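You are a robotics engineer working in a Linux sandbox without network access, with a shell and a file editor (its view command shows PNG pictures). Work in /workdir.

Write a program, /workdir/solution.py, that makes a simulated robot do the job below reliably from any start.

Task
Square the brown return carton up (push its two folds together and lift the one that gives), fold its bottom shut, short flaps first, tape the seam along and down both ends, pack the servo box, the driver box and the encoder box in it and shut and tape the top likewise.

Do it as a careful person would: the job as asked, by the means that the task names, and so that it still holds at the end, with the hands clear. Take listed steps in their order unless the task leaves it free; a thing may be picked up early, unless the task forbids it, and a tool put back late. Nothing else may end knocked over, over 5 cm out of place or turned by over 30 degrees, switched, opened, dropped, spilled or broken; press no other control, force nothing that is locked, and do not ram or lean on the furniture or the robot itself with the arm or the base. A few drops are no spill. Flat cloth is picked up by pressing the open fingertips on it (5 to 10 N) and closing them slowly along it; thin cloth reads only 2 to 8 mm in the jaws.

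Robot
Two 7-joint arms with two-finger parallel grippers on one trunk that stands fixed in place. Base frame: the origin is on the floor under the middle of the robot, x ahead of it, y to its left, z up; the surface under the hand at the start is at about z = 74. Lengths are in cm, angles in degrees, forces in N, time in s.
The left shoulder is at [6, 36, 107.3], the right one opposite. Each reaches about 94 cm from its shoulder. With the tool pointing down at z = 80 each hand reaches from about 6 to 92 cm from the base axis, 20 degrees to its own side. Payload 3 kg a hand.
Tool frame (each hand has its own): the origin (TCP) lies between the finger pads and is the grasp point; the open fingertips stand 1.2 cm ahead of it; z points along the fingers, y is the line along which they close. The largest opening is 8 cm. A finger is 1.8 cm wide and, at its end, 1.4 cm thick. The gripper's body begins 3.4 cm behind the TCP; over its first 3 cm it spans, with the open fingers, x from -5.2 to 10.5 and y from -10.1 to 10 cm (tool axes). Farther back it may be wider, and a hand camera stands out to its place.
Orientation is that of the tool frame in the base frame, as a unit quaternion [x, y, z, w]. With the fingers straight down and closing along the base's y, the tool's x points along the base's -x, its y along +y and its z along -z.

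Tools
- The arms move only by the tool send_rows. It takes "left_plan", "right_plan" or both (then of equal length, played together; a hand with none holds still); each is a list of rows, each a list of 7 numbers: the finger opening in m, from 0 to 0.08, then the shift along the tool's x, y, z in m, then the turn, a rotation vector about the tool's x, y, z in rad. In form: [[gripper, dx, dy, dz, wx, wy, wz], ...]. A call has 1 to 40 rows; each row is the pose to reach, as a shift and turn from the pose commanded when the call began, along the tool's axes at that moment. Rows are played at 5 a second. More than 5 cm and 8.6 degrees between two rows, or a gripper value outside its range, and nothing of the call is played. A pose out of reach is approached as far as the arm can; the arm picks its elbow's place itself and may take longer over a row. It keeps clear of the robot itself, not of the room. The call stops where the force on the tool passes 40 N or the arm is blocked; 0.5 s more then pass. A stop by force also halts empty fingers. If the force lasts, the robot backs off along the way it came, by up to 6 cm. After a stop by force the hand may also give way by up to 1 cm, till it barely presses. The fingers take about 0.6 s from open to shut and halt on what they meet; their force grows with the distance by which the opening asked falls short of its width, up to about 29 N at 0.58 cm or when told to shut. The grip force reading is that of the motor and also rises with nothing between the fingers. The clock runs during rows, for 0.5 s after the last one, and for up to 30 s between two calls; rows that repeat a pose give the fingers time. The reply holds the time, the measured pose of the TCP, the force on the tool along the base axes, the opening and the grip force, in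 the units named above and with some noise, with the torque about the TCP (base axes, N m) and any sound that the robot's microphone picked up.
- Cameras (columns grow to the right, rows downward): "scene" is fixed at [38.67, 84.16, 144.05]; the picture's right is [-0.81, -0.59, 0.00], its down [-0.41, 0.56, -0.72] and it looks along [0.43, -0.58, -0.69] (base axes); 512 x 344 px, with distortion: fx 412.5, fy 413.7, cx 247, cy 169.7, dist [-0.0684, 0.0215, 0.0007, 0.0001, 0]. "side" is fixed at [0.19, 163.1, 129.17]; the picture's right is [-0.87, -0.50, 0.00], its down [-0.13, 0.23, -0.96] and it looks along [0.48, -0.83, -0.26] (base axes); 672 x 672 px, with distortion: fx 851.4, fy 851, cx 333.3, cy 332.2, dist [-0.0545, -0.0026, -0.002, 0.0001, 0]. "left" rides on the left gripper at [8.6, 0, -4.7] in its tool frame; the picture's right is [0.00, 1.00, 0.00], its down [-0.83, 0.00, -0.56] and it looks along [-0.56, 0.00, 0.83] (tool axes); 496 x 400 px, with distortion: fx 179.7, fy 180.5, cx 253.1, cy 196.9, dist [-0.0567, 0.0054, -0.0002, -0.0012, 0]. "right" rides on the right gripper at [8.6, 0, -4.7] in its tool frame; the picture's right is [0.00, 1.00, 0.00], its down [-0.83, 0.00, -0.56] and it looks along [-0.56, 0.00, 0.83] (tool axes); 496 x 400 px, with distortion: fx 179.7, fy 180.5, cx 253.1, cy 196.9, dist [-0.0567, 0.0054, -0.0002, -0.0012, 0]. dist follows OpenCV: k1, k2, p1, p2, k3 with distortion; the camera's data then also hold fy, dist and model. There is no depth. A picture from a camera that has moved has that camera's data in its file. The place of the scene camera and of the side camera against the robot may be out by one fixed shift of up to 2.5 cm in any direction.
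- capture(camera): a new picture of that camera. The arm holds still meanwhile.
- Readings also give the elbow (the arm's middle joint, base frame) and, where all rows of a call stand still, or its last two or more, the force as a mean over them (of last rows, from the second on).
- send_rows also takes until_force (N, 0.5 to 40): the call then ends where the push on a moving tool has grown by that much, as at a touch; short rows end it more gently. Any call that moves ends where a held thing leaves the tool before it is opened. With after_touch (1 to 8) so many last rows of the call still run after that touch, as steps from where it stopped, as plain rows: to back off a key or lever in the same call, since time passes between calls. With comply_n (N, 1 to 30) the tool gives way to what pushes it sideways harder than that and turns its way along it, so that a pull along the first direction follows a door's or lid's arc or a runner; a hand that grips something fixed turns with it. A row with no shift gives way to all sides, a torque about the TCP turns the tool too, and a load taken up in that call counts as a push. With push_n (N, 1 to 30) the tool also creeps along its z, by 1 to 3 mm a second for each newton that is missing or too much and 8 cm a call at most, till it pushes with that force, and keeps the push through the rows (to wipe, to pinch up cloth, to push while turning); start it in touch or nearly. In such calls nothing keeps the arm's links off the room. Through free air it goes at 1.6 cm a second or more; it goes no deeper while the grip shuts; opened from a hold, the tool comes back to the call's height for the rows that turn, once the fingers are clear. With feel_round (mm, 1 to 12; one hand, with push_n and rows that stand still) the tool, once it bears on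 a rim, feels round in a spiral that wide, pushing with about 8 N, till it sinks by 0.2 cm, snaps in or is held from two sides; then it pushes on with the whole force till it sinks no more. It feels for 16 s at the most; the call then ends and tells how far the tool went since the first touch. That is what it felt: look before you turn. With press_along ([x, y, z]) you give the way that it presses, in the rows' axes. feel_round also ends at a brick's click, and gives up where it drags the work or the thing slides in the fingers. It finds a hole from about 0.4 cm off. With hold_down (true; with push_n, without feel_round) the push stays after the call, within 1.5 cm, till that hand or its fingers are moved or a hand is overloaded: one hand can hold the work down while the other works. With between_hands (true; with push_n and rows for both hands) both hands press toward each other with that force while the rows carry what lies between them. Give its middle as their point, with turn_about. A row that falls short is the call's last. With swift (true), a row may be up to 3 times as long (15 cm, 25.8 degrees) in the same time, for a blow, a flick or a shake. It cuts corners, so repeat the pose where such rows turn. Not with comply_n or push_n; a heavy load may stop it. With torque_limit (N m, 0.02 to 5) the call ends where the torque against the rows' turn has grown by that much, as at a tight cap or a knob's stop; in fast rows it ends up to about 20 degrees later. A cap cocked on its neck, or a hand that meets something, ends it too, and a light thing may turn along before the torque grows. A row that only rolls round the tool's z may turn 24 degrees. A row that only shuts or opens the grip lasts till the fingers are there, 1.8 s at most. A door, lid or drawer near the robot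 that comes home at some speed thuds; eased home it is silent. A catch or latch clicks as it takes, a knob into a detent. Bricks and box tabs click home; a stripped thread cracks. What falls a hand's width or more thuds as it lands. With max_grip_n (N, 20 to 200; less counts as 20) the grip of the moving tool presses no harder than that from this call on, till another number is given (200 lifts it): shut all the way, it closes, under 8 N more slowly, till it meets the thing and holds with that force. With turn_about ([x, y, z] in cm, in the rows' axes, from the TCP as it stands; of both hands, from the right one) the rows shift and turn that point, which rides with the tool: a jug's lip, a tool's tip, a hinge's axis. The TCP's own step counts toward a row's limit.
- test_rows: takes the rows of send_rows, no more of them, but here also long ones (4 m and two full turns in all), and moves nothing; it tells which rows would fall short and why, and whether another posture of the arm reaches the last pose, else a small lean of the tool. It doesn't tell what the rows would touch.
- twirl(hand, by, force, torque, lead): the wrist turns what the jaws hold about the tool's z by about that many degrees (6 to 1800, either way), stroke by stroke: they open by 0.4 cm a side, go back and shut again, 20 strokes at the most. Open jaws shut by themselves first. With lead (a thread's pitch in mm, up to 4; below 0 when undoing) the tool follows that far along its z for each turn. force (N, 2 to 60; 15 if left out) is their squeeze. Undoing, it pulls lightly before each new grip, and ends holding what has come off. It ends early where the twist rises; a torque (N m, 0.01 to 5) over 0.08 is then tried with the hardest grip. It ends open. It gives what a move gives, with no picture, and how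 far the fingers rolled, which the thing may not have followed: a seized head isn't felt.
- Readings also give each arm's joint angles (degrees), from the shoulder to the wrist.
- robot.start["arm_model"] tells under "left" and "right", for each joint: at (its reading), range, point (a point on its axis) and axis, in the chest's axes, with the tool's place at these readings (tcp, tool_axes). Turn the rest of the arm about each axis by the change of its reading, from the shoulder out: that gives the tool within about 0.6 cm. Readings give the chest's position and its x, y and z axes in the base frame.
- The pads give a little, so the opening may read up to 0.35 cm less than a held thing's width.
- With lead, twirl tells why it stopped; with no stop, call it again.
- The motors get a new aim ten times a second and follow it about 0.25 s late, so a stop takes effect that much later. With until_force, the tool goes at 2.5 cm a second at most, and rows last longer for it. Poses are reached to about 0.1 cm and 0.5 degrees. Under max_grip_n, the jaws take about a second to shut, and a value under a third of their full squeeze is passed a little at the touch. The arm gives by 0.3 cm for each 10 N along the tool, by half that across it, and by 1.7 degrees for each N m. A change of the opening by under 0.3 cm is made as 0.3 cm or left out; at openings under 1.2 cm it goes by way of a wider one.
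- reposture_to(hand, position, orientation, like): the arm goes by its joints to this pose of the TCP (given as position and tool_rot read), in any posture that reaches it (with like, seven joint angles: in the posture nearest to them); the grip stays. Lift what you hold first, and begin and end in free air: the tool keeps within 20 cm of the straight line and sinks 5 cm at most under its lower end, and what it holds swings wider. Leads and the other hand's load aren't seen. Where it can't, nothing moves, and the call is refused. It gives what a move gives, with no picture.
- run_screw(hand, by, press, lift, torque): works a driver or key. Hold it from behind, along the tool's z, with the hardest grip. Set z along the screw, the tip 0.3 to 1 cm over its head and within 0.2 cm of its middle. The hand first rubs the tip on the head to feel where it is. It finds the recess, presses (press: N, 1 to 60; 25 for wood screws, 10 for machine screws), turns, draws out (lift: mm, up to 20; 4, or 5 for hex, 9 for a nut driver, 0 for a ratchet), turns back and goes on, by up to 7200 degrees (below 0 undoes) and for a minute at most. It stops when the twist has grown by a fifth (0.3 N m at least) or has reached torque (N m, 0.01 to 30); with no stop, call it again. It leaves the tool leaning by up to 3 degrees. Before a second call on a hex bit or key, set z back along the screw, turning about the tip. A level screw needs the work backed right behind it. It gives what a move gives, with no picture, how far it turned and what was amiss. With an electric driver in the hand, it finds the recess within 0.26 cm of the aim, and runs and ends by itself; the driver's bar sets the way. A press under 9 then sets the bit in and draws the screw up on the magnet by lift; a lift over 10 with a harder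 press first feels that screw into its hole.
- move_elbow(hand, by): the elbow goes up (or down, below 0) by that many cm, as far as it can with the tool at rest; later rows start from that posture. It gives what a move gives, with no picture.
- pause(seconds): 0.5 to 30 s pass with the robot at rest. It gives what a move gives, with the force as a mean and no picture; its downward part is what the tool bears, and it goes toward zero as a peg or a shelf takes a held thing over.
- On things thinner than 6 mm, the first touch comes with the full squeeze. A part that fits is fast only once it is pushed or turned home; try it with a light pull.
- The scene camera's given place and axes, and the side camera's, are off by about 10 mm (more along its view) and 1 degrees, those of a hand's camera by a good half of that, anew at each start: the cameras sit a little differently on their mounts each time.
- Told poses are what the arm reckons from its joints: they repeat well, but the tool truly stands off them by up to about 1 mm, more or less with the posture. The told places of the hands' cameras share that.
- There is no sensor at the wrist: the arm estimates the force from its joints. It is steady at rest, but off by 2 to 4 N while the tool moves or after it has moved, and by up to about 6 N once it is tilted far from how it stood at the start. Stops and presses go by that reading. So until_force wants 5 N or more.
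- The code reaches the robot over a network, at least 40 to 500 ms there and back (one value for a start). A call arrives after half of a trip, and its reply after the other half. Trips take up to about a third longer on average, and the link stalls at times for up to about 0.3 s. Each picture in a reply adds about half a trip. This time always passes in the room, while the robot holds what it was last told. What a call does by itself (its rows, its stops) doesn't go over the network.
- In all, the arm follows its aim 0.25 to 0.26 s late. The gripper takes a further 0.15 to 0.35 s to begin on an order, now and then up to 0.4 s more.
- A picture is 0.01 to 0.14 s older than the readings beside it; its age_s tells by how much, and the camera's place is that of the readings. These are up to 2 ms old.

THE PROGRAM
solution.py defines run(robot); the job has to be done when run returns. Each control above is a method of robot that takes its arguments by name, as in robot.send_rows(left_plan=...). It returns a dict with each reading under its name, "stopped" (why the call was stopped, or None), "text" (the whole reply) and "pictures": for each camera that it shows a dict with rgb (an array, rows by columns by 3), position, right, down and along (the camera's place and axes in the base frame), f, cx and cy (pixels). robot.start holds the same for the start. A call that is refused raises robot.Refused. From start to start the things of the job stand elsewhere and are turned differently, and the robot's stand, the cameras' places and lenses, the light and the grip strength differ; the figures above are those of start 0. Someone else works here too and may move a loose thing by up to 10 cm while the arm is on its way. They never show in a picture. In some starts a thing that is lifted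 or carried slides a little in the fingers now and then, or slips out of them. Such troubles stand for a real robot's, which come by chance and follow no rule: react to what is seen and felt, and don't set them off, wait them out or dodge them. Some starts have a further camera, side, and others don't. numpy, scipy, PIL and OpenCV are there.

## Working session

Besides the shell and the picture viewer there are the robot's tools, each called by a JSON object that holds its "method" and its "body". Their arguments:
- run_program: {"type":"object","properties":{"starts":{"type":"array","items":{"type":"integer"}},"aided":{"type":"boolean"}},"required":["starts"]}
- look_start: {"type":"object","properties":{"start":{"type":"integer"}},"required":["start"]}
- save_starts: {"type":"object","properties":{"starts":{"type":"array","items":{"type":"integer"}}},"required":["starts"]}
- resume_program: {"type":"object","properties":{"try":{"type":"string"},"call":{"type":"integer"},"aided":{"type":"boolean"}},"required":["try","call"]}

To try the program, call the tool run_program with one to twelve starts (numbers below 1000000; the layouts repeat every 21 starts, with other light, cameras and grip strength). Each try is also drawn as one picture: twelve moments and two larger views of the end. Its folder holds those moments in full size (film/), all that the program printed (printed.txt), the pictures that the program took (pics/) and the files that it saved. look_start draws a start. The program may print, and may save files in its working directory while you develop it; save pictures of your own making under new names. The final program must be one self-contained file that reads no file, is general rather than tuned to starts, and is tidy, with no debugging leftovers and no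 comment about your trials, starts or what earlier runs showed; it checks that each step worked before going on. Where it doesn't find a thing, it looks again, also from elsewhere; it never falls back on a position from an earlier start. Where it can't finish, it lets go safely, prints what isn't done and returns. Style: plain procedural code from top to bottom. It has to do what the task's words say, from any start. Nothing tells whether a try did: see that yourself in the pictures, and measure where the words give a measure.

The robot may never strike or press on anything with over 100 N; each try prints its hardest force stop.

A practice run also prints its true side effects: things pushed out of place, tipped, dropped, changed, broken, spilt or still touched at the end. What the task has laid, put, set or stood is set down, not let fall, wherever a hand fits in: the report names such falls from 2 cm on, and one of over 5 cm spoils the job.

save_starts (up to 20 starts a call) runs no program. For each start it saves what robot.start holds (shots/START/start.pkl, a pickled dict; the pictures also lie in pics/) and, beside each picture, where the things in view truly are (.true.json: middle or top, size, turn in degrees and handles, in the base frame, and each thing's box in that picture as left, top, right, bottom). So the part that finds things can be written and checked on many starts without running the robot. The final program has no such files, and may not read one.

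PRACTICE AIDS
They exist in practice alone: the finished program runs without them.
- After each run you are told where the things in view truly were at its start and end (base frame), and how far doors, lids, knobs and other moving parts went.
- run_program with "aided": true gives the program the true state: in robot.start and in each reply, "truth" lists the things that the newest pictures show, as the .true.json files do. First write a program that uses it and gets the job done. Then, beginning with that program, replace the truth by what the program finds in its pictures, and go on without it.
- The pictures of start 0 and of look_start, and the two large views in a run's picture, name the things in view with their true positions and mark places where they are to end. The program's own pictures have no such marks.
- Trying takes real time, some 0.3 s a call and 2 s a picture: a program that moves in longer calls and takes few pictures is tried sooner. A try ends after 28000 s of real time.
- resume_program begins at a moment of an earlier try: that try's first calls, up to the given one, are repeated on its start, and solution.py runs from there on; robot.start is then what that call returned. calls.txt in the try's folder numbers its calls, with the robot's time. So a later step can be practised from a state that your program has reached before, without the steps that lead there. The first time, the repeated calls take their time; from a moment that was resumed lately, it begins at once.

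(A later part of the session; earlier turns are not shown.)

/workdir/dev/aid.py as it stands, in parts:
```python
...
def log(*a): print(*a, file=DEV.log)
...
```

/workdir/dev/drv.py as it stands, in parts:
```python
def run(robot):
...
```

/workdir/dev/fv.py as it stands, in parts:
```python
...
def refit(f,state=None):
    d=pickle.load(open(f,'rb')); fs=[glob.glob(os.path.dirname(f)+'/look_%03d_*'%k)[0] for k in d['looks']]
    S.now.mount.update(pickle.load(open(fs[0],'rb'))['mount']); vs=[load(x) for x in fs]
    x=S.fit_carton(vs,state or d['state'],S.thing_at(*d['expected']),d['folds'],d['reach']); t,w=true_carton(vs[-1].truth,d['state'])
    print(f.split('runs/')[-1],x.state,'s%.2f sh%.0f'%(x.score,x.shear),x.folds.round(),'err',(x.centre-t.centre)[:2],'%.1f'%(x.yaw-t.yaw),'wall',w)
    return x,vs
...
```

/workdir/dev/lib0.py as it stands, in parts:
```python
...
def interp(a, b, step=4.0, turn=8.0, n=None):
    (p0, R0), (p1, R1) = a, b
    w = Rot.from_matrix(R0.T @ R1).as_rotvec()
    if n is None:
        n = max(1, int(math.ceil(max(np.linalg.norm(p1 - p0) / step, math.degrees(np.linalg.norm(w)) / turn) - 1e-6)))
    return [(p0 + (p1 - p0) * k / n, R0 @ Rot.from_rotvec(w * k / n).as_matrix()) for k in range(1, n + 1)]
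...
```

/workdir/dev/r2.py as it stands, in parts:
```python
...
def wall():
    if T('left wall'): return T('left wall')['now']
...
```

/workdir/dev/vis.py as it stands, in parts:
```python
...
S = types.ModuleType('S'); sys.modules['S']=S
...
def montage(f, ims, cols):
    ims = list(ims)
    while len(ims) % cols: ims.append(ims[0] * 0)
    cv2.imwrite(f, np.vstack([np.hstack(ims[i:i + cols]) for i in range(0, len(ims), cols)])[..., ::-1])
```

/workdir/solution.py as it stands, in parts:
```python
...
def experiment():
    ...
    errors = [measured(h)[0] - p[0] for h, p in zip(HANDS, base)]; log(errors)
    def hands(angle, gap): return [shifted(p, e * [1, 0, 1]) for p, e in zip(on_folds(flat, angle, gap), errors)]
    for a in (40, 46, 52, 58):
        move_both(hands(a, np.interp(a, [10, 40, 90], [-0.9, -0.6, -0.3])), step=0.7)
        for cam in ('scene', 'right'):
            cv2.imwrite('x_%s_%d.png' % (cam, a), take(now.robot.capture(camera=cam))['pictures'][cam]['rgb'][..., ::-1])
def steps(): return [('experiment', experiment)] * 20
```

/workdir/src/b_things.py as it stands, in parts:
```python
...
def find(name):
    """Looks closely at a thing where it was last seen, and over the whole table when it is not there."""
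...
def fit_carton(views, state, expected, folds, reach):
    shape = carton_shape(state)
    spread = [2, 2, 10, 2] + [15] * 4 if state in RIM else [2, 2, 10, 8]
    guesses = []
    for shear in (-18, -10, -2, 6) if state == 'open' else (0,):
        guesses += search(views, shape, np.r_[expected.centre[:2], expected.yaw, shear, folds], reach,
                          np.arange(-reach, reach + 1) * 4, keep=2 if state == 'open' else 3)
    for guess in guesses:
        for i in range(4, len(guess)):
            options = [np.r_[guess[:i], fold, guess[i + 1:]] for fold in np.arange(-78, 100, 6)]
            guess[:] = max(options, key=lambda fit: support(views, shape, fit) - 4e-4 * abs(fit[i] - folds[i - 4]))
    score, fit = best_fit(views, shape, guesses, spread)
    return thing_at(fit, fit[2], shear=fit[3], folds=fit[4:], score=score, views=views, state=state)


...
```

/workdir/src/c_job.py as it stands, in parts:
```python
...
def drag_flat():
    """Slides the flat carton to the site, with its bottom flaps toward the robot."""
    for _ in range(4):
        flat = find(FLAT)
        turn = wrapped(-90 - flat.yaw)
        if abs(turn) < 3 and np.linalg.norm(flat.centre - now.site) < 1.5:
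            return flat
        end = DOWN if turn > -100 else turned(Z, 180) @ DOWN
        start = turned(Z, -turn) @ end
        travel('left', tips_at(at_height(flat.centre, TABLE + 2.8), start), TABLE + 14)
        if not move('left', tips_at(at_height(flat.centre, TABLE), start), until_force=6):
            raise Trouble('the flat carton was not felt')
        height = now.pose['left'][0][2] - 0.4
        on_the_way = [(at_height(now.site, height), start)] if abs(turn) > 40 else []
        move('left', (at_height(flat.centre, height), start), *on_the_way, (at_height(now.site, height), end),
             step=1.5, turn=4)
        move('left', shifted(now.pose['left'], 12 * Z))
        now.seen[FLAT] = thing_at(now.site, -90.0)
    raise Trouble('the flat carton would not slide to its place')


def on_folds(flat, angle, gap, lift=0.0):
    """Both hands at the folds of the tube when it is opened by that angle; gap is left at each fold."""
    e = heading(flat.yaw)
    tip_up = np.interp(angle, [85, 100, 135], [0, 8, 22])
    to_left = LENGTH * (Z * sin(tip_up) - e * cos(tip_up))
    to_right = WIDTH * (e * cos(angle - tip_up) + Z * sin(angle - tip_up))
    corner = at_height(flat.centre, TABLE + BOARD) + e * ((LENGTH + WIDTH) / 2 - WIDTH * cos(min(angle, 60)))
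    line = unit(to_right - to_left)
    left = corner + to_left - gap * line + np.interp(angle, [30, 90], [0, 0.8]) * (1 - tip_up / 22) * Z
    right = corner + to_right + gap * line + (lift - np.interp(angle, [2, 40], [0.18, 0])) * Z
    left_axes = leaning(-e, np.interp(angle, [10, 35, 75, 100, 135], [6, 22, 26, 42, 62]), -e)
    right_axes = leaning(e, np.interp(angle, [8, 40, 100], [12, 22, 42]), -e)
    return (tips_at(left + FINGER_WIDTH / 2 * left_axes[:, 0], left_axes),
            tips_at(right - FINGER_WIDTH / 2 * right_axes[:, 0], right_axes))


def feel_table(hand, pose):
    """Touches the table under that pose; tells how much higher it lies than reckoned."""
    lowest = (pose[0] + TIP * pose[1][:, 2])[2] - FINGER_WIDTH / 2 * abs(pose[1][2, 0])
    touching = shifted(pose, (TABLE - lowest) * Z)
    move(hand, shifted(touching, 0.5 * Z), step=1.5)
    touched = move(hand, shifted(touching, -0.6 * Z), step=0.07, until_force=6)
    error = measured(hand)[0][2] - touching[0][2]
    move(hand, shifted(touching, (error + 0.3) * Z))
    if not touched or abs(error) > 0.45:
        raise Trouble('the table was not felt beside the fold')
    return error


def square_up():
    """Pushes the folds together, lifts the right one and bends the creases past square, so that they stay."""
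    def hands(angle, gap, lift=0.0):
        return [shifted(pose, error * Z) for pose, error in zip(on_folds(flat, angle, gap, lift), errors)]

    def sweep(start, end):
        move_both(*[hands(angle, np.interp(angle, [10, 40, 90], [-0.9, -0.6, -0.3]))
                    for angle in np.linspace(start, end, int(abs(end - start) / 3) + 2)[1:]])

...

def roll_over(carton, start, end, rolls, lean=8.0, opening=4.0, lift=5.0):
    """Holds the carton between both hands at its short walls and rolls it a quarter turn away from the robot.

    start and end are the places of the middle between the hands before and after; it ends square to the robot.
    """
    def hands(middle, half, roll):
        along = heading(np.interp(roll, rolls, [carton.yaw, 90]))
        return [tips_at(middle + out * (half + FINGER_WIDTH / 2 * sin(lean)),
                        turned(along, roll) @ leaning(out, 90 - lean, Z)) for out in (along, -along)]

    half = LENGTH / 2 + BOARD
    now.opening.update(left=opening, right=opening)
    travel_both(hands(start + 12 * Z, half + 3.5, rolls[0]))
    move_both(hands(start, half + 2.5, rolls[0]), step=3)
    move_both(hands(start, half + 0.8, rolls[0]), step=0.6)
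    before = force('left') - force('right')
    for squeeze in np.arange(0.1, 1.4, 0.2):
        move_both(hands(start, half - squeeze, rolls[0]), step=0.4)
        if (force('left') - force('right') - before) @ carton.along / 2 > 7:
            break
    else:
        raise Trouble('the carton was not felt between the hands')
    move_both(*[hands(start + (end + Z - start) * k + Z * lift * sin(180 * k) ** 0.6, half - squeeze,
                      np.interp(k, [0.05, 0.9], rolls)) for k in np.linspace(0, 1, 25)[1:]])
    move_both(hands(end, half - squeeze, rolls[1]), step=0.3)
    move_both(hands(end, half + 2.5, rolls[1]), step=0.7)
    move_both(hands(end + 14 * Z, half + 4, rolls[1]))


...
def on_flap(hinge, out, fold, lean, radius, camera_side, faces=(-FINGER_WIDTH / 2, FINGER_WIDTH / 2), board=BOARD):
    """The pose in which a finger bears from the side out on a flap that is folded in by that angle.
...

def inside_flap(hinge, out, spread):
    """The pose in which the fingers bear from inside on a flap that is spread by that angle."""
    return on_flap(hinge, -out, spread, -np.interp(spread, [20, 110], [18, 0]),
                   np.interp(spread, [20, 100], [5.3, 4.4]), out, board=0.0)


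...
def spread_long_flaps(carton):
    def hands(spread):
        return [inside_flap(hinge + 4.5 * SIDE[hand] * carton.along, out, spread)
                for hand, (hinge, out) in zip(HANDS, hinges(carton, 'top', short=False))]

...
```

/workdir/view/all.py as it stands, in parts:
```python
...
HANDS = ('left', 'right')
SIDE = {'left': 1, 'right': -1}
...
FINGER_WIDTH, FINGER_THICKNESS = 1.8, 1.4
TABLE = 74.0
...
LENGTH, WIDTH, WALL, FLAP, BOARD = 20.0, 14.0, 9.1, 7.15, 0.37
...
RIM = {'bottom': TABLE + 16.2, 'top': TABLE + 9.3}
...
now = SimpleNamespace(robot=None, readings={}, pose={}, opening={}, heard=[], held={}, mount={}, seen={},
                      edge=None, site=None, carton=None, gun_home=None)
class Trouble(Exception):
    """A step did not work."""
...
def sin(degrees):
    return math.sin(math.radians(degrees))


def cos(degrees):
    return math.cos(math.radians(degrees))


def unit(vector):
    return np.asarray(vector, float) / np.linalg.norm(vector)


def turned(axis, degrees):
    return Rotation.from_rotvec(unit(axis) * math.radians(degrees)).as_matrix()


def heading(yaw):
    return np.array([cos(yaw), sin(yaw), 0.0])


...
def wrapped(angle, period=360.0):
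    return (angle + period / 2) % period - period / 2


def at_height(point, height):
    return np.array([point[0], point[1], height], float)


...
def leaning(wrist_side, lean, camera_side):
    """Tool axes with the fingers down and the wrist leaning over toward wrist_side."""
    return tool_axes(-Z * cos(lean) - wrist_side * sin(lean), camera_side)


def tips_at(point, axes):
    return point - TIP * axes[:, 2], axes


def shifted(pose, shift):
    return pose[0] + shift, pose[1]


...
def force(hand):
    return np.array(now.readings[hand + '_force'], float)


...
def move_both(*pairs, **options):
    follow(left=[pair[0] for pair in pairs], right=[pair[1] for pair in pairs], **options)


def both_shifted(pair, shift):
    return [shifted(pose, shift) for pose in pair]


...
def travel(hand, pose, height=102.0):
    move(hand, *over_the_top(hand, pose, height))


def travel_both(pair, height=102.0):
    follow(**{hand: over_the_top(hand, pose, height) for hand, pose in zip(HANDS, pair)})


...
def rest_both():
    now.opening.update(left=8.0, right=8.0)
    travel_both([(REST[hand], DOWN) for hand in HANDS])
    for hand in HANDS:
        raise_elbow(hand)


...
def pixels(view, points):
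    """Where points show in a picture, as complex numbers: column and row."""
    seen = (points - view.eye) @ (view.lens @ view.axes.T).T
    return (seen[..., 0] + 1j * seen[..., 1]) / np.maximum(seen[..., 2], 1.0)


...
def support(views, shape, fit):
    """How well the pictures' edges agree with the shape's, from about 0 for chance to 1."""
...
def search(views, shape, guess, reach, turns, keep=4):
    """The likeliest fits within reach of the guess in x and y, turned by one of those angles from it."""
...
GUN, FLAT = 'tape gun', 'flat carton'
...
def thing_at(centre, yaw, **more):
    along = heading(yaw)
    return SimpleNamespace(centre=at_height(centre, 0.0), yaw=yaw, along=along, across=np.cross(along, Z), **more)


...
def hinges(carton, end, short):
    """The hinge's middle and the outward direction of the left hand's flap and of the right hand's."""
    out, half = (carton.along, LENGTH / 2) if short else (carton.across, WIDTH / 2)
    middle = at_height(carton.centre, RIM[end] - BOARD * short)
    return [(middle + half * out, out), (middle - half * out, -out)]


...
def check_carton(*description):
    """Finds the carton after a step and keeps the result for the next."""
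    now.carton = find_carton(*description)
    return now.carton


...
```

{"method": "resume_program", "body": {"try": "058_start5", "call": 117, "aided": true}}

```text
start 5: the program ran to its end; ended at 283 s after 12 calls; force stops 0; side effects: pk carton left is still touched; pk carton right is still touched; pk carton right bottom is still touched; picture: runs/059_start5/film.png
truly, at the start (base frame, cm): brown return carton middle [66.5, 33.2, 74.2], turned -82.0 degrees; servo box middle [66.8, 55.7, 76.1], turned 105.0 degrees; brown return carton inside top [62.5, 32.7, 81.3], turned -82.0 degrees; driver box middle [72.5, 69.2, 75.5], turned 136.0 degrees; encoder box middle [76.5, -14.9, 75.7], turned 79.0 degrees; brown return carton left bottom flap middle [58.4, 35.2, 74.8], turned to 0.0 degrees (shut 90.0, open 0.0); brown return carton front bottom flap middle [58.4, 32.1, 74.2], turned to 0.0 degrees (shut 90.0, open 0.0); brown return carton right bottom flap middle [61.1, 15.3, 74.4], turned to -0.0 degrees (shut 90.0, open 0.0); brown return carton left wall middle [66.1, 36.2, 74.8], turned to 2.0 degrees (shut 90.0, open 0.0); brown return carton back bottom flap middle [60.3, 18.3, 75.1], turned to 0.0 degrees (shut 90.0, open 0.0); red tape gun middle [72.0, 3.8, 76.9], turned 1.0 degrees; brown return carton right wall middle [68.7, 16.3, 74.4], turned to 2.0 degrees (shut 90.0, open 0.0); brown return carton back wall middle [68.3, 19.3, 75.1], turned to 178.0 degrees (shut 90.0, open 0.0); brown return carton left top flap middle [73.7, 37.2, 74.8], turned to 0.0 degrees (shut 90.0, open 0.0)
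truly, at the end (base frame, cm): brown return carton middle [64.1, 17.9, 76.5], turned -88.0 degrees; servo box middle [66.8, 55.7, 76.1], turned 105.0 degrees; brown return carton inside top [60.1, 19.1, 83.6], turned -88.0 degrees; driver box middle [72.5, 69.2, 75.5], turned 136.0 degrees; encoder box middle [60.5, -18.0, 75.7], turned 0.0 degrees; brown return carton right wall middle [64.5, 4.0, 84.3], turned to 44.7 degrees (shut 90.0, open 0.0); brown return carton left wall middle [63.9, 24.0, 80.7], turned to 44.7 degrees (shut 90.0, open 0.0); brown return carton right bottom flap middle [56.7, 3.8, 84.3], turned to 0.6 degrees (shut 90.0, open 0.0); brown return carton right top flap middle [72.2, 4.3, 84.3], turned to 0.5 degrees (shut 90.0, open 0.0); brown return carton back wall middle [64.3, 10.1, 88.5], turned to 135.3 degrees (shut 90.0, open 0.0); brown return carton left bottom flap middle [56.2, 23.7, 80.7], turned to 0.1 degrees (shut 90.0, open 0.0); brown return carton left top flap middle [71.6, 24.2, 80.8], turned to -0.8 degrees (shut 90.0, open 0.0); brown return carton back bottom flap middle [56.1, 9.8, 88.5], turned to -0.2 degrees (shut 90.0, open 0.0); brown return carton back top flap middle [72.4, 10.3, 88.5], turned to -0.1 degrees (shut 90.0, open 0.0); brown return carton front bottom flap middle [56.0, 17.7, 76.5], turned to 0.4 degrees (shut 90.0, open 0.0); brown return carton front top flap middle [72.2, 18.1, 76.6], turned to 0.6 degrees (shut 90.0, open 0.0)
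truly, parts that move: brown return carton left bottom flap turns from 90 (shut) to 0 (open) degrees: 0 at the start, 0 to 0.1 on the way, 0.1 at the end; brown return carton front bottom flap turns from 90 (shut) to 0 (open) degrees: 0 at the start, 0 to 0.4 on the way, 0.4 at the end; brown return carton right bottom flap turns from 90 (shut) to 0 (open) degrees: -0 at the start, -0 to 0.7 on the way, 0.6 at the end; brown return carton left wall turns from 90 (shut) to 0 (open) degrees: 2 at the start, 2 to 58.1 on the way, 44.7 at the end; brown return carton back bottom flap turns from 90 (shut) to 0 (open) degrees: 0 at the start, -0.2 to 0 on the way, -0.2 at the end; brown return carton right wall turns from 90 (shut) to 0 (open) degrees: 2 at the start, 2 to 58.1 on the way, 44.7 at the end; brown return carton back wall turns from 90 (shut) to 0 (open) degrees: 178 at the start, 121.9 to 178 on the way, 135.3 at the end; brown return carton left top flap turns from 90 (shut) to 0 (open) degrees: 0 at the start, -0.8 to 0 on the way, -0.8 at the end
```

```bash
cd /workdir && dev/lg 12; cd runs/059_start5 && python3 -c "
import cv2,numpy as np
r=[cv2.imread('x_right_%d.png'%a)[130:400,100:400] for a in (40,46,52)]
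s=[cv2.resize(cv2.imread('x_scene_%d.png'%a)[40:200,200:378],(300,270),interpolation=cv2.INTER_CUBIC) for a in (40,46,52)]
cv2.imwrite('/workdir/view/a.png',np.vstack([np.hstack(r),np.hstack(s)]))"
```

```text
[array([0.04, 0.23, 0.03]), array([-0.01, -0.25,  0.21])]
118 experiment:1462 L63.2,32.4,75.5 F-1,3,0 o4.01 R63.5,0.5,84.0 F2,-2,-2 o4.01 | C63.8,21.0,74.4_y-90_t1 lw=49  
121 experiment:1462 L63.3,31.4,75.5 F-1,2,1 o4.01 R63.6,0.4,85.1 F2,-3,-0 o4.01 | C63.8,20.0,74.5_y-90_t0 lw=53  
124 experiment:1462 L63.2,30.4,75.5 F-0,2,0 o4.01 R63.5,0.4,86.0 F3,-2,1 o4.01 | C63.7,18.9,74.7_y-90_t0 lw=58  
127 experiment:1462 L63.2,29.2,75.6 F-1,0,2 o4.00 q-17,39,20 R63.5,0.4,86.7 F-0,-2,-1 o4.00 | C64.1,17.8,76.1_y-88_t8 lw=49  
#### 6 experiment t=282
```

View /workdir/view/a.png

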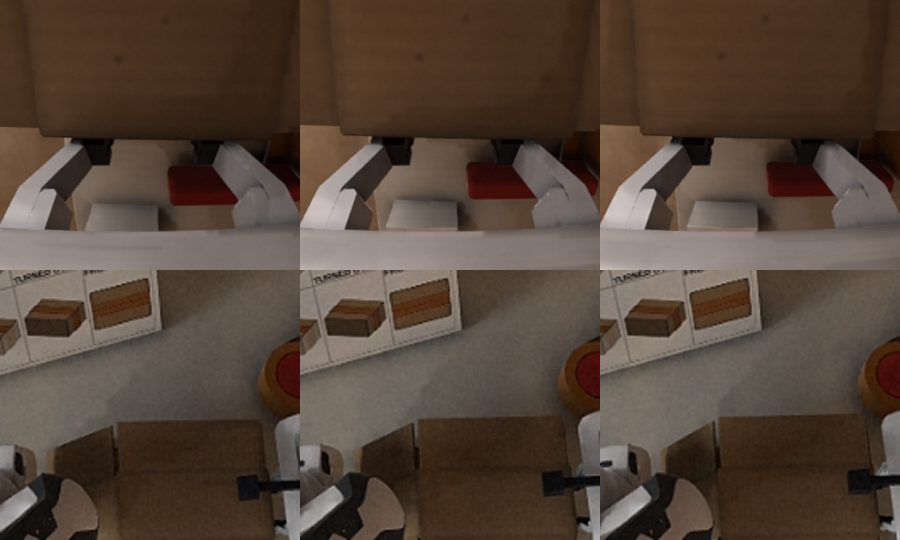

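```bash
cd /workdir && python3 - <<'EOF'
p='src/c_job.py'; s=open(p).read()
s=s.replace('''    right = corner + to_right + gap * line + (lift - np.interp(angle, [2, 40], [0.18, 0])) * Z
''','''    right = corner + to_right + gap * line - 0.6 * Z
''')
s=s.replace('''def on_folds(flat, angle, gap, lift=0.0):''','''def on_folds(flat, angle, gap):''')
s=s.replace("right_axes = leaning(e, np.interp(angle, [8, 40, 100], [12, 22, 42]), -e)","right_axes = leaning(e, np.interp(angle, [80, 125], [2, 35]), -e)")
a=s.index('    def hands(angle, gap, lift=0.0):'); b=s.index('def roll_over')
s=s[:a]+'''    def hands(angle, gap):
        return [shifted(pose, error * Z) for pose, error in zip(on_folds(flat, angle, gap), errors)]

    def sweep(start, end):
        move_both(*[hands(angle, np.interp(angle, [10, 40, 90], [-0.7, -0.6, -0.3]))
                    for angle in np.linspace(start, end, int(abs(end - start) / 3) + 2)[1:]])

    def squeeze():
        return (force('right') - force('left') - free) @ heading(flat.yaw) / 2

    flat = drag_flat()
    rest_both()
    now.opening.update(left=4.0, right=4.0)
    travel_both(both_shifted(on_folds(flat, 2, 1.5), 5 * Z), TABLE + 16)
    errors = [feel_table(hand, pose) for hand, pose in zip(HANDS, on_folds(flat, 2, 1.5))]
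    move_both(hands(2, 1.1), step=0.2)
    free = force('right') - force('left')
    move_both(hands(2, -0.5), hands(8, -0.7), step=0.2)
    if squeeze() < 4:
        raise Trouble('the folds were not felt')
    sweep(8, 40)
    sweep(40, 80)
    sweep(80, 135)
    sweep(135, 86)
    left, right = hands(70, 2.5)
    move_both((shifted(left, 2 * Z), shifted(right, 3 * Z)), step=1)
    del now.seen[FLAT]
    if abs(check_carton('open').shear) > 16:
        raise Trouble('the carton sprang back')


'''+s[b:]
open(p,'w').write(s)
EOF
cat > dev/x2.py <<'EOF'
def drag_flat(): return thing_at([63.36, 18.08], -89)
def experiment():
    now.seen[FLAT] = 1; square_up()
EOF
dev/gx 5 058_start5 dev/x2.py
```

```text
resume at call 68
```

{"method": "resume_program", "body": {"try": "058_start5", "call": 105, "aided": true}}

```text
start 5: the program ran to its end; ended at 279 s after 13 calls; force stops 0; side effects: pk carton right is still touched; pk carton back is still touched; pk carton left is still touched; pk carton right bottom is still touched; picture: runs/060_start5/film.png
truly, at the start (base frame, cm): brown return carton middle [66.5, 33.2, 74.2], turned -82.0 degrees; servo box middle [66.8, 55.7, 76.1], turned 105.0 degrees; brown return carton inside top [62.5, 32.7, 81.3], turned -82.0 degrees; driver box middle [72.5, 69.2, 75.5], turned 136.0 degrees; encoder box middle [76.5, -14.9, 75.7], turned 79.0 degrees; brown return carton left bottom flap middle [58.4, 35.2, 74.8], turned to 0.0 degrees (shut 90.0, open 0.0); brown return carton front bottom flap middle [58.4, 32.1, 74.2], turned to 0.0 degrees (shut 90.0, open 0.0); brown return carton right bottom flap middle [61.1, 15.3, 74.4], turned to -0.0 degrees (shut 90.0, open 0.0); brown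 return carton left wall middle [66.1, 36.2, 74.8], turned to 2.0 degrees (shut 90.0, open 0.0); brown return carton back bottom flap middle [60.3, 18.3, 75.1], turned to 0.0 degrees (shut 90.0, open 0.0); red tape gun middle [72.0, 3.8, 76.9], turned 1.0 degrees; brown return carton right wall middle [68.7, 16.3, 74.4], turned to 2.0 degrees (shut 90.0, open 0.0); brown return carton back wall middle [68.3, 19.3, 75.1], turned to 178.0 degrees (shut 90.0, open 0.0); brown return carton left top flap middle [73.7, 37.2, 74.8], turned to 0.0 degrees (shut 90.0, open 0.0)
truly, at the end (base frame, cm): servo box middle [66.8, 55.7, 76.1], turned 105.0 degrees; brown return carton inside top [59.6, 26.5, 85.5], turned -88.0 degrees; driver box middle [72.5, 69.2, 75.5], turned 136.0 degrees; encoder box middle [60.5, -18.0, 75.7], turned 0.0 degrees; brown return carton left wall middle [63.5, 28.5, 80.6], turned to 31.1 degrees (shut 90.0, open 0.0); brown return carton right wall middle [63.9, 11.1, 90.9], turned to 31.1 degrees (shut 90.0, open 0.0); brown return carton back wall middle [63.8, 16.7, 92.1], turned to 148.9 degrees (shut 90.0, open 0.0); brown return carton left bottom flap middle [55.7, 28.2, 80.6], turned to 0.1 degrees (shut 90.0, open 0.0); brown return carton right top flap middle [71.7, 11.3, 90.9], turned to 0.5 degrees (shut 90.0, open 0.0); brown return carton left top flap middle [71.2, 28.7, 80.6], turned to -0.8 degrees (shut 90.0, open 0.0); brown return carton right bottom flap middle [56.2, 10.9, 90.9], turned to 0.6 degrees (shut 90.0, open 0.0); brown return carton back top flap middle [71.9, 16.9, 92.1], turned to -0.0 degrees (shut 90.0, open 0.0); brown return carton front bottom flap middle [55.5, 22.7, 79.4], turned to 0.3 degrees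 (shut 90.0, open 0.0); brown return carton front top flap middle [71.7, 23.1, 79.4], turned to 0.6 degrees (shut 90.0, open 0.0); brown return carton back bottom flap middle [55.7, 16.4, 92.1], turned to -0.1 degrees (shut 90.0, open 0.0); red tape gun middle [80.6, -7.5, 76.9], turned 0.0 degrees
truly, parts that move: brown return carton left bottom flap turns from 90 (shut) to 0 (open) degrees: 0 at the start, 0 to 0.1 on the way, 0.1 at the end; brown return carton front bottom flap turns from 90 (shut) to 0 (open) degrees: 0 at the start, 0 to 0.4 on the way, 0.3 at the end; brown return carton right bottom flap turns from 90 (shut) to 0 (open) degrees: -0 at the start, -0 to 0.7 on the way, 0.6 at the end; brown return carton left wall turns from 90 (shut) to 0 (open) degrees: 2 at the start, 2 to 83.5 on the way, 31.1 at the end; brown return carton back bottom flap turns from 90 (shut) to 0 (open) degrees: 0 at the start, -0.2 to 0 on the way, -0.1 at the end; brown return carton right wall turns from 90 (shut) to 0 (open) degrees: 2 at the start, 2 to 83.5 on the way, 31.1 at the end; brown return carton back wall turns from 90 (shut) to 0 (open) degrees: 178 at the start, 96.5 to 178 on the way, 148.9 at the end; brown return carton left top flap turns from 90 (shut) to 0 (open) degrees: 0 at the start, -0.8 to 0 on the way, -0.8 at the end
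TROUBLE 5 81 the right hand fell short of its place
```

```bash
cd /workdir && W=150 dev/lg 16
```

```text
69 rest_both:231 L57.9,46.0,106.0 F-0,-0,1 R56.0,-18.0,106.0 F1,1,-0 | lw=3  
70 square_up:954 L63.1,37.5,80.5 F0,-1,2 o4.00 R63.8,-1.4,80.6 F2,-0,-2 o4.00 |   
71 feel_table:930 L63.1,37.5,75.7 F-0,-2,1 o4.00 |   
72 feel_table:931 L63.2,37.5,75.3 F-0,-1,2 o4.00 |   touch@12
73 feel_table:933 L63.0,37.7,75.5 F-0,-2,1 o4.00 |   
74 feel_table:930 R63.8,-1.3,75.9 F1,1,-0 o4.00 |   
75 feel_table:931 R63.8,-1.3,75.3 F-1,-1,-1 o4.00 |   touch@12
76 feel_table:933 R63.7,-1.4,75.5 F-1,0,1 o4.00 |   
77 square_up:956 L63.0,37.2,75.4 F0,-0,1 o4.00 R63.7,-0.9,75.5 F0,1,-1 o4.00 |   
78 square_up:958 L63.0,35.9,75.4 F-0,11,0 o4.00 R63.8,0.2,76.8 F1,-11,-0 o4.00 | lw=10  
79 sweep:945 L63.1,33.1,75.5 F-1,11,1 o4.01 R63.8,0.4,84.0 F1,-7,3 o4.00 | lw=44  
80 sweep:945 L63.2,29.3,75.8 F-2,4,1 o4.00 q-22,41,24 R63.6,4.8,88.6 F2,-3,-1 o4.01 | lw=84  
   limit? right [48.2, 40.2, -16.0, 89.4, 15.0, 51.4, 115.9]
81 sweep:945 L63.3,29.5,81.7 F-2,27,-2 o3.97 q-43,46,38 R64.3,11.0,88.3 F1,-32,17 o4.00 | lw=31  
TROUBLE the right hand fell short of its place
```

```bash
cd /workdir && python3 - <<'EOF'
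p='src/c_job.py'; s=open(p).read()
a=s.index('def on_folds'); b=s.index('def feel_table')
s=s[:a]+'''def on_folds(corner, e, angle, gap, end_on):
    """Both hands at the folds of the tube when it is opened by that angle, with that gap at each.

    corner is the right hinge of the wall on the table, and e points to the right along that wall.
    The right fingers bear on their fold with their sides, or end on.
    """
    tip_up = np.interp(angle, [85, 100, 135], [0, 8, 22])
    to_left = LENGTH * (Z * sin(tip_up) - e * cos(tip_up))
    to_right = WIDTH * (e * cos(angle - tip_up) + Z * sin(angle - tip_up))
    line = unit(to_right - to_left)
    left_axes = leaning(-e, np.interp(angle, [10, 50, 75, 100, 135], [6, 20, 26, 42, 62]), -e)
    left = corner + to_left + np.interp(angle, [30, 90], [0, 0.8]) * (1 - tip_up / 22) * Z
    left += FINGER_WIDTH / 2 * left_axes[:, 0] - gap * (e if angle < 50 else line)
    right = corner + to_right + (0.2 * line if end_on else FINGER_WIDTH / 2 * e - 0.6 * Z) + gap * line
    return tips_at(left, left_axes), tips_at(right, leaning(e, 60 if end_on else 2, -e))


'''+s[b:]
a=s.index('def square_up'); b=s.index('def roll_over')
s=s[:a]+'''def push_folds(centre, e, opened, most, least):
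    """Pushes the folds together until the tube is open by most, and follows them back to least."""
    def hands(angle, gap):
        slid = WIDTH * (cos(opened) - cos(np.clip(angle, opened, max(opened, 60))))
        return [shifted(pose, error * Z) for pose, error in zip(on_folds(corner + slid * e, e, angle, gap, end_on), errors)]

    def sweep(start, end):
        move_both(*[hands(angle, np.interp(angle, [10, 40, 90], [-0.7, -0.6, -0.3]))
                    for angle in np.linspace(start, end, int(abs(end - start) / 3) + 2)[1:]])

    corner = at_height(centre, TABLE + BOARD) + e * (LENGTH - WIDTH * cos(opened)) / 2
    end_on, errors = opened > 15, [0.0, 0.0]
    rest_both()
    now.opening.update(left=4.0, right=4.0)
    travel_both(both_shifted(hands(opened, 1.8), 5 * Z), TABLE + 16 + WIDTH * sin(opened))
    errors = [feel_table(hand, pose) if hand == 'left' or opened < 4 else 0.0
              for hand, pose in zip(HANDS, hands(opened, 1.8))]
    move_both(hands(opened, 1.2), step=0.3 + end_on)
    free = force('right') - force('left')
    move_both(hands(opened, -0.5), hands(opened + 6, -0.7), step=0.2)
    if not end_on and (force('right') - force('left') - free) @ e / 2 < 4:
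        raise Trouble('the folds were not felt')
    now.seen.pop(FLAT, None)
    sweep(opened + 6, most)
    sweep(most, least)
    left, right = hands(least - 16, 2.5)
    move_both((shifted(left, 2 * Z), shifted(right, 3 * Z)), step=1)


def square_up():
    """Lifts the fold that gives, then bends the creases past square so that the tube stays open."""
    if FLAT in now.seen:
        flat = drag_flat()
        push_folds(flat.centre, flat.along, 2, 72, 32)
    for _ in range(4):
        tube = check_carton('open')
        opened = 90 + tube.shear
        if opened > 74:
            return
        now.carton = None
        push_folds(tube.centre, -tube.along, opened, *((135, 86) if opened > 15 else (72, 32)))
    raise Trouble('the carton sprang back')


'''+s[b:]
s=s.replace('''    for _ in range(4):
        flat = find(FLAT)
        turn = wrapped(-90 - flat.yaw)
        if abs(turn) < 3 and''','''    for _ in range(8):
        flat = find(FLAT)
        turn = wrapped(-90 - flat.yaw)
        if abs(turn) < 4 and''')
open(p,'w').write(s)
p='src/b_things.py'; s=open(p).read()
s=s.replace('''    guesses = []
    for shear in (-18, -10, -2, 6) if state == 'open' else (0,):
        guesses += search(views, shape, np.r_[expected.centre[:2], expected.yaw, shear, folds], reach,
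                          np.arange(-reach, reach + 1) * 4, keep=2 if state == 'open' else 3)
''','''    guesses = []
    for shear in range(-87, 15, 6) if state == 'open' else [0]:
        guesses += search(views, shape, np.r_[expected.centre[:2], expected.yaw, shear, folds], reach,
                          np.arange(-reach, reach + 1) * 4, keep=3)
    guesses = sorted(guesses, key=lambda guess: -support(views, shape, guess))[:5]
''')
open(p,'w').write(s)
EOF
cat > dev/x2.py <<'EOF'
def drag_flat(): return thing_at([63.36, 18.08], -89)
def experiment():
    now.seen[FLAT] = 1; square_up()
EOF
dev/gx 5 058_start5 dev/x2.py
```

```text
resume at call 68
```

{"method": "resume_program", "body": {"try": "058_start5", "call": 105, "aided": true}}

```text
start 5: the program ran to its end; ended at 335 s after 29 calls; force stops 0; side effects: none; picture: runs/061_start5/film.png
truly, at the start (base frame, cm): brown return carton middle [66.5, 33.2, 74.2], turned -82.0 degrees; servo box middle [66.8, 55.7, 76.1], turned 105.0 degrees; brown return carton inside top [62.5, 32.7, 81.3], turned -82.0 degrees; driver box middle [72.5, 69.2, 75.5], turned 136.0 degrees; encoder box middle [76.5, -14.9, 75.7], turned 79.0 degrees; brown return carton left bottom flap middle [58.4, 35.2, 74.8], turned to 0.0 degrees (shut 90.0, open 0.0); brown return carton front bottom flap middle [58.4, 32.1, 74.2], turned to 0.0 degrees (shut 90.0, open 0.0); brown return carton right bottom flap middle [61.1, 15.3, 74.4], turned to -0.0 degrees (shut 90.0, open 0.0); brown return carton left wall middle [66.1, 36.2, 74.8], turned to 2.0 degrees (shut 90.0, open 0.0); brown return carton back bottom flap middle [60.3, 18.3, 75.1], turned to 0.0 degrees (shut 90.0, open 0.0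); red tape gun middle [72.0, 3.8, 76.9], turned 1.0 degrees; brown return carton right wall middle [68.7, 16.3, 74.4], turned to 2.0 degrees (shut 90.0, open 0.0); brown return carton back wall middle [68.3, 19.3, 75.1], turned to 178.0 degrees (shut 90.0, open 0.0); brown return carton left top flap middle [73.7, 37.2, 74.8], turned to 0.0 degrees (shut 90.0, open 0.0)
truly, at the end (base frame, cm): brown return carton middle [62.8, 16.3, 74.2], turned -90.0 degrees; servo box middle [66.8, 55.7, 76.1], turned 105.0 degrees; brown return carton inside top [58.8, 16.3, 81.3], turned -90.0 degrees; driver box middle [72.5, 69.2, 75.5], turned 136.0 degrees; encoder box middle [60.5, -18.0, 75.7], turned 0.0 degrees; brown return carton back bottom flap middle [54.7, 13.9, 88.4], turned to -0.2 degrees (shut 90.0, open 0.0); brown return carton back wall middle [62.8, 13.9, 88.3], turned to 99.9 degrees (shut 90.0, open 0.0); brown return carton right bottom flap middle [55.1, 4.9, 81.2], turned to 0.6 degrees (shut 90.0, open 0.0); brown return carton left bottom flap middle [55.0, 25.3, 81.3], turned to 0.1 degrees (shut 90.0, open 0.0); brown return carton right wall middle [62.8, 4.9, 81.2], turned to 80.1 degrees (shut 90.0, open 0.0); brown return carton back top flap middle [70.9, 14.0, 88.3], turned to -0.1 degrees (shut 90.0, open 0.0); brown return carton left wall middle [62.8, 25.3, 81.3], turned to 80.1 degrees (shut 90.0, open 0.0); brown return carton right top flap middle [70.6, 5.0, 81.2], turned to 0.5 degrees (shut 90.0, open 0.0); brown return carton left top flap middle [70.5, 25.4, 81.3], turned to -0.8 degrees (shut 90.0, open 0.0); brown return carton front bottom flap middle [54.7, 16.3, 74.2], turned to 0.3 degrees (shut 90.0, open 0.0); red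 tape gun middle [80.6, -7.5, 76.9], turned 0.0 degrees
truly, parts that move: brown return carton left bottom flap turns from 90 (shut) to 0 (open) degrees: 0 at the start, 0 to 0.1 on the way, 0.1 at the end; brown return carton front bottom flap turns from 90 (shut) to 0 (open) degrees: 0 at the start, 0 to 0.4 on the way, 0.3 at the end; brown return carton right bottom flap turns from 90 (shut) to 0 (open) degrees: -0 at the start, -0 to 0.6 on the way, 0.6 at the end; brown return carton left wall turns from 90 (shut) to 0 (open) degrees: 2 at the start, 2 to 135 on the way, 80.1 at the end; brown return carton back bottom flap turns from 90 (shut) to 0 (open) degrees: 0 at the start, -0.2 to 0 on the way, -0.2 at the end; brown return carton right wall turns from 90 (shut) to 0 (open) degrees: 2 at the start, 2 to 135 on the way, 80.1 at the end; brown return carton back wall turns from 90 (shut) to 0 (open) degrees: 178 at the start, 45 to 178 on the way, 99.9 at the end; brown return carton left top flap turns from 90 (shut) to 0 (open) degrees: 0 at the start, -0.8 to 0 on the way, -0.8 at the end
```

```bash
cd /workdir && W=150 dev/lg 26 | grep -v feel_table
```

```text
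77 push_folds:958 L63.0,37.4,75.4 F-0,-0,0 o4.00 R63.7,-1.0,75.5 F0,-1,0 o4.00 |   
78 push_folds:960 L63.1,35.9,75.5 F-0,12,0 o4.00 R63.8,0.2,76.8 F1,-14,-0 o4.00 | lw=10  
79 sweep:948 L63.2,29.1,75.8 F-1,2,0 o4.00 q-18,39,21 R63.6,3.2,88.2 F1,-1,-1 o4.01 | lw=78  
80 sweep:948 L63.1,33.7,75.4 F-0,3,2 o4.01 R63.7,0.6,82.4 F2,-5,2 o4.00 | lw=40  
81 push_folds:967 L63.0,38.2,77.5 F0,-1,1 o4.00 R63.7,-2.3,82.2 F-0,1,-2 o4.00 | lw=28  
82 carton_views:677 L52.4,31.3,105.5 F-1,-1,0 R52.4,4.6,105.5 F2,-1,-1 |   
   carton open [63.  16.7] 90 sh-63 s0.66 [] err [0.29 0.15] -0.9
85 rest_both:231 L58.0,46.0,106.0 F-1,-1,1 R55.9,-18.0,106.0 F0,0,0 | C62.6,22.7,74.2_y-89_t0  
86 push_folds:955 L62.9,35.8,80.3 F-1,-1,2 o4.00 R63.0,-2.7,86.6 F1,-0,-2 o4.00 |   
90 push_folds:958 L63.0,35.4,75.4 F0,1,3 o3.99 R63.0,-2.1,81.4 F2,-1,-2 o4.00 |   
91 push_folds:960 L63.0,33.4,75.4 F0,12,1 o4.01 R63.1,-0.8,82.5 F1,-12,4 o4.01 | C62.8,22.2,74.2_y-89_t0 lw=35  
92 sweep:948 L63.0,27.7,81.6 F-0,6,-1 o4.01 q-49,51,46 R63.1,11.6,87.9 F-0,-8,3 o4.03 | C63.0,16.9,78.0_y-89_t22 lw=135  
93 sweep:948 L62.9,28.7,76.0 F-1,2,2 o4.00 q-31,44,32 R63.0,5.3,88.9 F-0,-2,2 o4.01 | C62.8,16.3,74.5_y-90_t2 lw=94  
94 push_folds:967 L62.9,31.1,76.5 F-1,-2,2 o4.00 q-25,39,26 R63.0,-0.9,92.3 F-0,-1,-1 o4.00 | C62.8,16.3,74.2_y-90_t0 lw=80  
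95 carton_views:677 L52.6,31.4,105.6 F-1,-2,2 q-30,-21,30 R52.5,4.6,105.6 F2,-1,-1 |   
   carton open [62.82 15.3 ] 90 sh-9 s0.65 [] err [0.02 0.2 ] -0.5
#### 6 experiment t=333
```

```bash
cd /workdir && sed -i 's/2, 72, 32)/2, 66, 30)/; s/else (72, 32)/else (66, 30)/' src/c_job.py && cat >> dev/aid.py <<'EOF'
def tst(hand, *poses):
    place, axes = now.pose[hand]
    rows = [[0.08, *map(float, axes.T @ (p[0] - place) / 100), *map(float, Rotation.from_matrix(axes.T @ p[1]).as_rotvec())] for p in poses]
    return now.robot.test_rows(**{hand + '_plan': rows})['text'].replace('\n', ' / ')[:170]
EOF
cat > dev/x3.py <<'EOF'
def experiment():
    carton = thing_at([63.7, 17.7], 86)
    def pose(hand, lean, roll, closer=0):
        hinge, out = hinges(carton, 'top', short=False)[HANDS.index(hand)]
        p, a = on_flap(hinge + 4.5 * SIDE[hand] * carton.along, -out, -10, -lean, 5.3, out, board=0.0)
        return p + closer * Y, turned(carton.across, roll * SIDE[hand]) @ a
    for ll, lr in ((18, 0), (18, 8)):
        rest_both(); travel('left', pose('left', ll, lr), RIM['top'] + 11); log(now.readings['left_joint angles'], now.readings['left_elbow'])
        for rl, rr in ((18, 0), (32, 0), (42, 0), (18, 8), (32, 8)):
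            p = pose('right', rl, rr)
            way = [shifted(p, -20 * Y + 4 * Z)] + [shifted(p, k * Y + 2 * Z) for k in range(-3, 12)]
            log(ll, lr, rl, rr, tst('right', *way))
EOF
dev/gx 11 058_start3 dev/x3.py
```

```text
resume at call 223
```

{"method": "resume_program", "body": {"try": "058_start3", "call": 231}}

```text
start 3: the program ran to its end; ended at 604 s after 14 calls; force stops 0; side effects: none; picture: runs/062_start3/film.png
truly, at the start (base frame, cm): brown return carton middle [76.3, 31.4, 74.2], turned -100.0 degrees; servo box middle [84.7, 63.9, 76.1], turned -99.0 degrees; brown return carton inside top [72.4, 32.1, 81.3], turned -100.0 degrees; driver box middle [65.4, 50.8, 75.5], turned 36.0 degrees; encoder box middle [81.5, -23.2, 75.7], turned -162.0 degrees; red tape gun middle [76.4, -4.1, 76.9], turned 18.0 degrees; brown return carton right bottom flap middle [65.9, 15.9, 74.4], turned to -0.0 degrees (shut 90.0, open 0.0); brown return carton back bottom flap middle [66.0, 19.0, 75.1], turned to 0.0 degrees (shut 90.0, open 0.0); brown return carton right wall middle [73.5, 14.6, 74.4], turned to 2.0 degrees (shut 90.0, open 0.0); brown return carton back wall middle [74.0, 17.6, 75.1], turned to 178.0 degrees (shut 90.0, open 0.0); brown return carton back top flap middle [82.0, 16.3, 75.1], turned to 0.0 degrees (shut 90.0, open 0.0)
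truly, at the end (base frame, cm): brown return carton middle [70.7, 17.8, 78.7], turned -90.0 degrees; servo box middle [84.7, 63.9, 76.1], turned -99.0 degrees; brown return carton inside top [63.5, 17.8, 74.8], turned -90.0 degrees; driver box middle [62.3, 58.0, 75.5], turned 0.0 degrees; encoder box middle [81.5, -23.2, 75.7], turned -162.0 degrees; brown return carton front top flap middle [70.7, 17.8, 86.9], turned to -1.2 degrees (shut 90.0, open 0.0); brown return carton left top flap middle [63.4, 31.4, 83.9], turned to -73.3 degrees (shut 90.0, open 0.0); brown return carton back top flap middle [56.6, 17.8, 86.9], turned to 4.5 degrees (shut 90.0, open 0.0); brown return carton left wall middle [63.4, 28.0, 78.7], turned to 90.0 degrees (shut 90.0, open 0.0); brown return carton front bottom flap middle [67.1, 17.8, 74.2], turned to 90.1 degrees (shut 90.0, open 0.0); brown return carton left bottom flap middle [63.4, 24.4, 74.6], turned to 89.9 degrees (shut 90.0, open 0.0); brown return carton back wall middle [56.3, 17.8, 78.7], turned to 90.0 degrees (shut 90.0, open 0.0); brown return carton back bottom flap middle [59.9, 17.8, 74.2], turned to 90.2 degrees (shut 90.0, open 0.0); brown return carton right wall middle [63.5, 7.6, 78.7], turned to 90.0 degrees (shut 90.0, open 0.0); brown return carton right top flap middle [63.5, 4.2, 84.0], turned to -73.0 degrees (shut 90.0, open 0.0); brown return carton right bottom flap middle [63.5, 11.2, 74.6], turned to 89.9 degrees (shut 90.0, open 0.0)
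truly, parts that move: brown return carton right bottom flap turns from 90 (shut) to 0 (open) degrees: -0 at the start, -0 to 157.7 on the way, 89.9 at the end; brown return carton back bottom flap turns from 90 (shut) to 0 (open) degrees: 0 at the start, 0 to 90.3 on the way, 90.2 at the end; brown return carton right wall turns from 90 (shut) to 0 (open) degrees: 2 at the start, 2 to 135 on the way, 90 at the end; brown return carton back wall turns from 90 (shut) to 0 (open) degrees: 178 at the start, 45 to 178 on the way, 90 at the end; brown return carton back top flap turns from 90 (shut) to 0 (open) degrees: 0 at the start, -2.1 to 11.3 on the way, 4.5 at the end; brown return carton left bottom flap turns from 90 (shut) to 0 (open) degrees: 0 at the start, 0 to 156 on the way, 89.9 at the end; brown return carton front bottom flap turns from 90 (shut) to 0 (open) degrees: 0 at the start, 0 to 90.2 on the way, 90.1 at the end; brown return carton left wall turns from 90 (shut) to 0 (open) degrees: 2 at the start, 2 to 135 on the way, 90 at the end
```

```bash
cd /workdir && W=190 dev/lg 20
```

```text
224 rest_both:231 L58.0,46.0,106.0 F-0,1,-0 R56.0,-18.0,106.0 F-2,1,2 |   
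225 experiment:1477 L68.7,21.9,90.1 F-1,1,0 |   
[7.7, 37.9, 5.4, 86.4, -0.7, 73.7, -171.1] [31.59, 31.81, 127.2]
18 0 18 0 right hand would fall short: row 5, 6, 7, 8, 9, 10, 11, 12, 13, 14, 15, 16 (row 5: the arm would meet the other arm; short by 0.9 cm and 0.0 degrees; no clear posture rea
18 0 32 0 every row is in reach
18 0 42 0 every row is in reach
18 0 18 8 right hand would fall short: row 2, 3, 4, 5, 6, 7, 8, 9, 10, 11, 12, 13, 14, 15, 16 (row 2: the arm would meet the other arm; short by 1.3 cm and 0.0 degrees; no clear po
18 0 32 8 every row is in reach
226 rest_both:231 L58.0,46.0,105.9 F0,1,0 |   
227 experiment:1477 L68.6,21.9,89.9 F-0,1,1 |   
[8.7, 38.9, 6.8, 84.9, -8.7, 76.0, -164.4] [31.82, 31.1, 126.7]
18 8 18 0 right hand would fall short: row 3, 4, 5, 6, 7, 8, 9, 10, 11, 12, 13, 14, 15, 16 (row 3: the arm would meet the other arm; short by 1.3 cm and 0.0 degrees; no clear postu
18 8 32 0 every row is in reach
18 8 42 0 every row is in reach
18 8 18 8 right hand would fall short: row 2, 3, 4, 5, 6, 7, 8, 9, 10, 11, 12, 13, 14, 15, 16 (row 2: the arm would meet the other arm; short by 3.7 cm and 0.0 degrees; no clear po
18 8 32 8 every row is in reach
#### 12 experiment t=603
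```

```bash
cd /workdir && python3 - <<'EOF'
p='src/c_job.py'; s=open(p).read()
s=s.replace('''def inside_flap(hinge, out, spread):''','''def inside_flap(hinge, out, spread, lean=18):''').replace("-np.interp(spread, [20, 110], [18, 0])","-np.interp(spread, [20, 110], [lean, 0])")
s=s.replace('''        return [inside_flap(hinge + 4.5 * SIDE[hand] * carton.along, out, spread)
''','''        return [inside_flap(hinge + 4.5 * SIDE[hand] * carton.along, out, spread, 18 if hand == 'left' else 32)
''')
open(p,'w').write(s)
EOF
cat > dev/tv.py <<'EOF'
"""tv.py out run... : unrolled seam pictures from the last fit with tape"""
exec(open('/workdir/dev/fv.py').read().split("if __name__")[0])
from scipy.ndimage import map_coordinates
ims=[]
for f in sys.argv[2:]:
    x,vs=refit(f); top=S.RIM[x.state]+S.BOARD; wall=10.37
    s,a=np.meshgrid(np.arange(-wall-8,wall+8,.08),np.arange(7,-7,-.08))
    P=x.centre+np.clip(s,-wall,wall)[...,None]*x.along+a[...,None]*x.across+(top-np.maximum(abs(s)-wall,0))[...,None]*S.Z
    im=np.zeros(P.shape)
    for v in vs:
        side=np.sign((v.eye-x.centre)@x.along); z=S.pixels(v,P); m=s*side>0
        im[m]=np.stack([map_coordinates(v.rgb[...,k],[z.imag,z.real],order=1) for k in range(3)],-1)[m]
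    print([im[int((7-aa)/.08)-5:int((7-aa)/.08)+5,int((8-3)/.08)-5:int((8-3)/.08)+5].mean((0,1)).round() for aa in (5,0,-5)])
    ims.append(np.clip(255*(np.maximum(im,0)/200)**.5,0,255).astype(np.uint8))
montage(sys.argv[1],ims,2)
EOF
python3 dev/tv.py view/a.png runs/058_start20/fit_056.pkl $(for r in 058_start3 058_start0; do k=$(ls runs/$r/look_*bottom_right* | tail -1 | sed 's/.*look_\([0-9]*\)_.*/\1/'); echo runs/$r/fit_$k.pkl; done); sed -n '/#### 8/,/#### 9/p' runs/058_start20/log.txt | grep -E "roll:" | cut -c1-140 | head -14
```

```text
058_start20/fit_056.pkl bottom s0.60 sh-1 [91. 88. 93. 64.] err [0.13 0.26] 1.0 wall 89.8
[array([53., 36., 23.]), array([58., 35., 23.]), array([53., 36., 24.])]
058_start3/fit_046.pkl bottom s0.59 sh-0 [83. 84. 90. 90.] err [-0.11  0.22] -0.2 wall 90.0
[array([60., 36., 19.]), array([63., 32., 13.]), array([60., 37., 19.])]
058_start0/fit_052.pkl bottom s0.57 sh-3 [87. 97. 92. 92.] err [-0.34 -0.1 ] -1.8 wall 89.6
[array([70., 40., 20.]), array([74., 36., 14.]), array([66., 39., 21.])]
180 roll:1222 R83.2,-6.4,102.2 F1,1,-4 o2.20 | sw16.7,-0.2  
181 roll:1222 R81.7,-6.2,102.3 F4,1,-4 o2.20 | sw16.8,-0.1  
182 roll:1222 R80.6,-6.0,105.1 F7,-1,-3 o2.26 | C64.2,-9.4,85.7_y-14_t90 fb=81 sw17.0,-0.1 rip 
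183 roll:1222 R80.6,-6.0,108.0 F6,0,-4 o2.26 | sw17.3,-0.1 rip 
184 roll:1222 L58.6,-0.5,92.2 F1,0,14 q66,24,-32 R77.0,-4.7,111.2 F2,3,-3 o2.20 | C64.3,-9.4,85.6_y-14_t90 bb=83 fb=82 sw17.0,-0.0  
185 roll:1222 R76.3,-4.7,111.2 F2,2,-2 o2.20 | sw16.9,-0.0  
186 roll:1222 L58.6,-0.5,91.8 F3,-2,5 q67,24,-32 R73.5,-3.9,110.3 F2,3,6 o2.20 q-0,24,20 | C64.3,-9.3,85.6_y-14_t90 bb=89 fb=89 lb=90 rb=90 
187 roll:1222 R70.6,-3.1,110.4 F3,3,5 o2.20 q-1,21,21 | sw17.3,-0.0 rip 
191 roll:1222 R65.2,-1.9,110.4 F3,3,4 o2.20 q-1,14,23 | C64.3,-9.5,85.6_y-14_t90 sw17.2,-0.1 rip rip 
192 roll:1222 R60.9,-0.9,110.4 F3,1,4 o2.20 q-1,9,24 | sw16.6,-0.1 rip rip 
193 roll:1222 R56.4,0.2,110.4 F3,3,6 o2.20 q0,3,25 | sw17.1,-0.0 rip 
194 roll:1222 R36.1,1.8,94.4 F2,2,-2 o2.20 q4,4,37 | C64.3,-9.4,85.6_y-14_t90 sw16.7,-0.0  
197 roll:1222 R36.4,1.8,94.5 F2,2,-3 o2.20 q4,5,36 | sw17.3,-0.1  
198 roll:1222 L68.1,-1.2,91.8 F8,-1,13 R36.8,1.7,90.4 F-8,3,-2 o2.20 q4,16,32 | C64.8,-9.4,85.6_y-13_t90 sw17.7,-0.0 rip 
```

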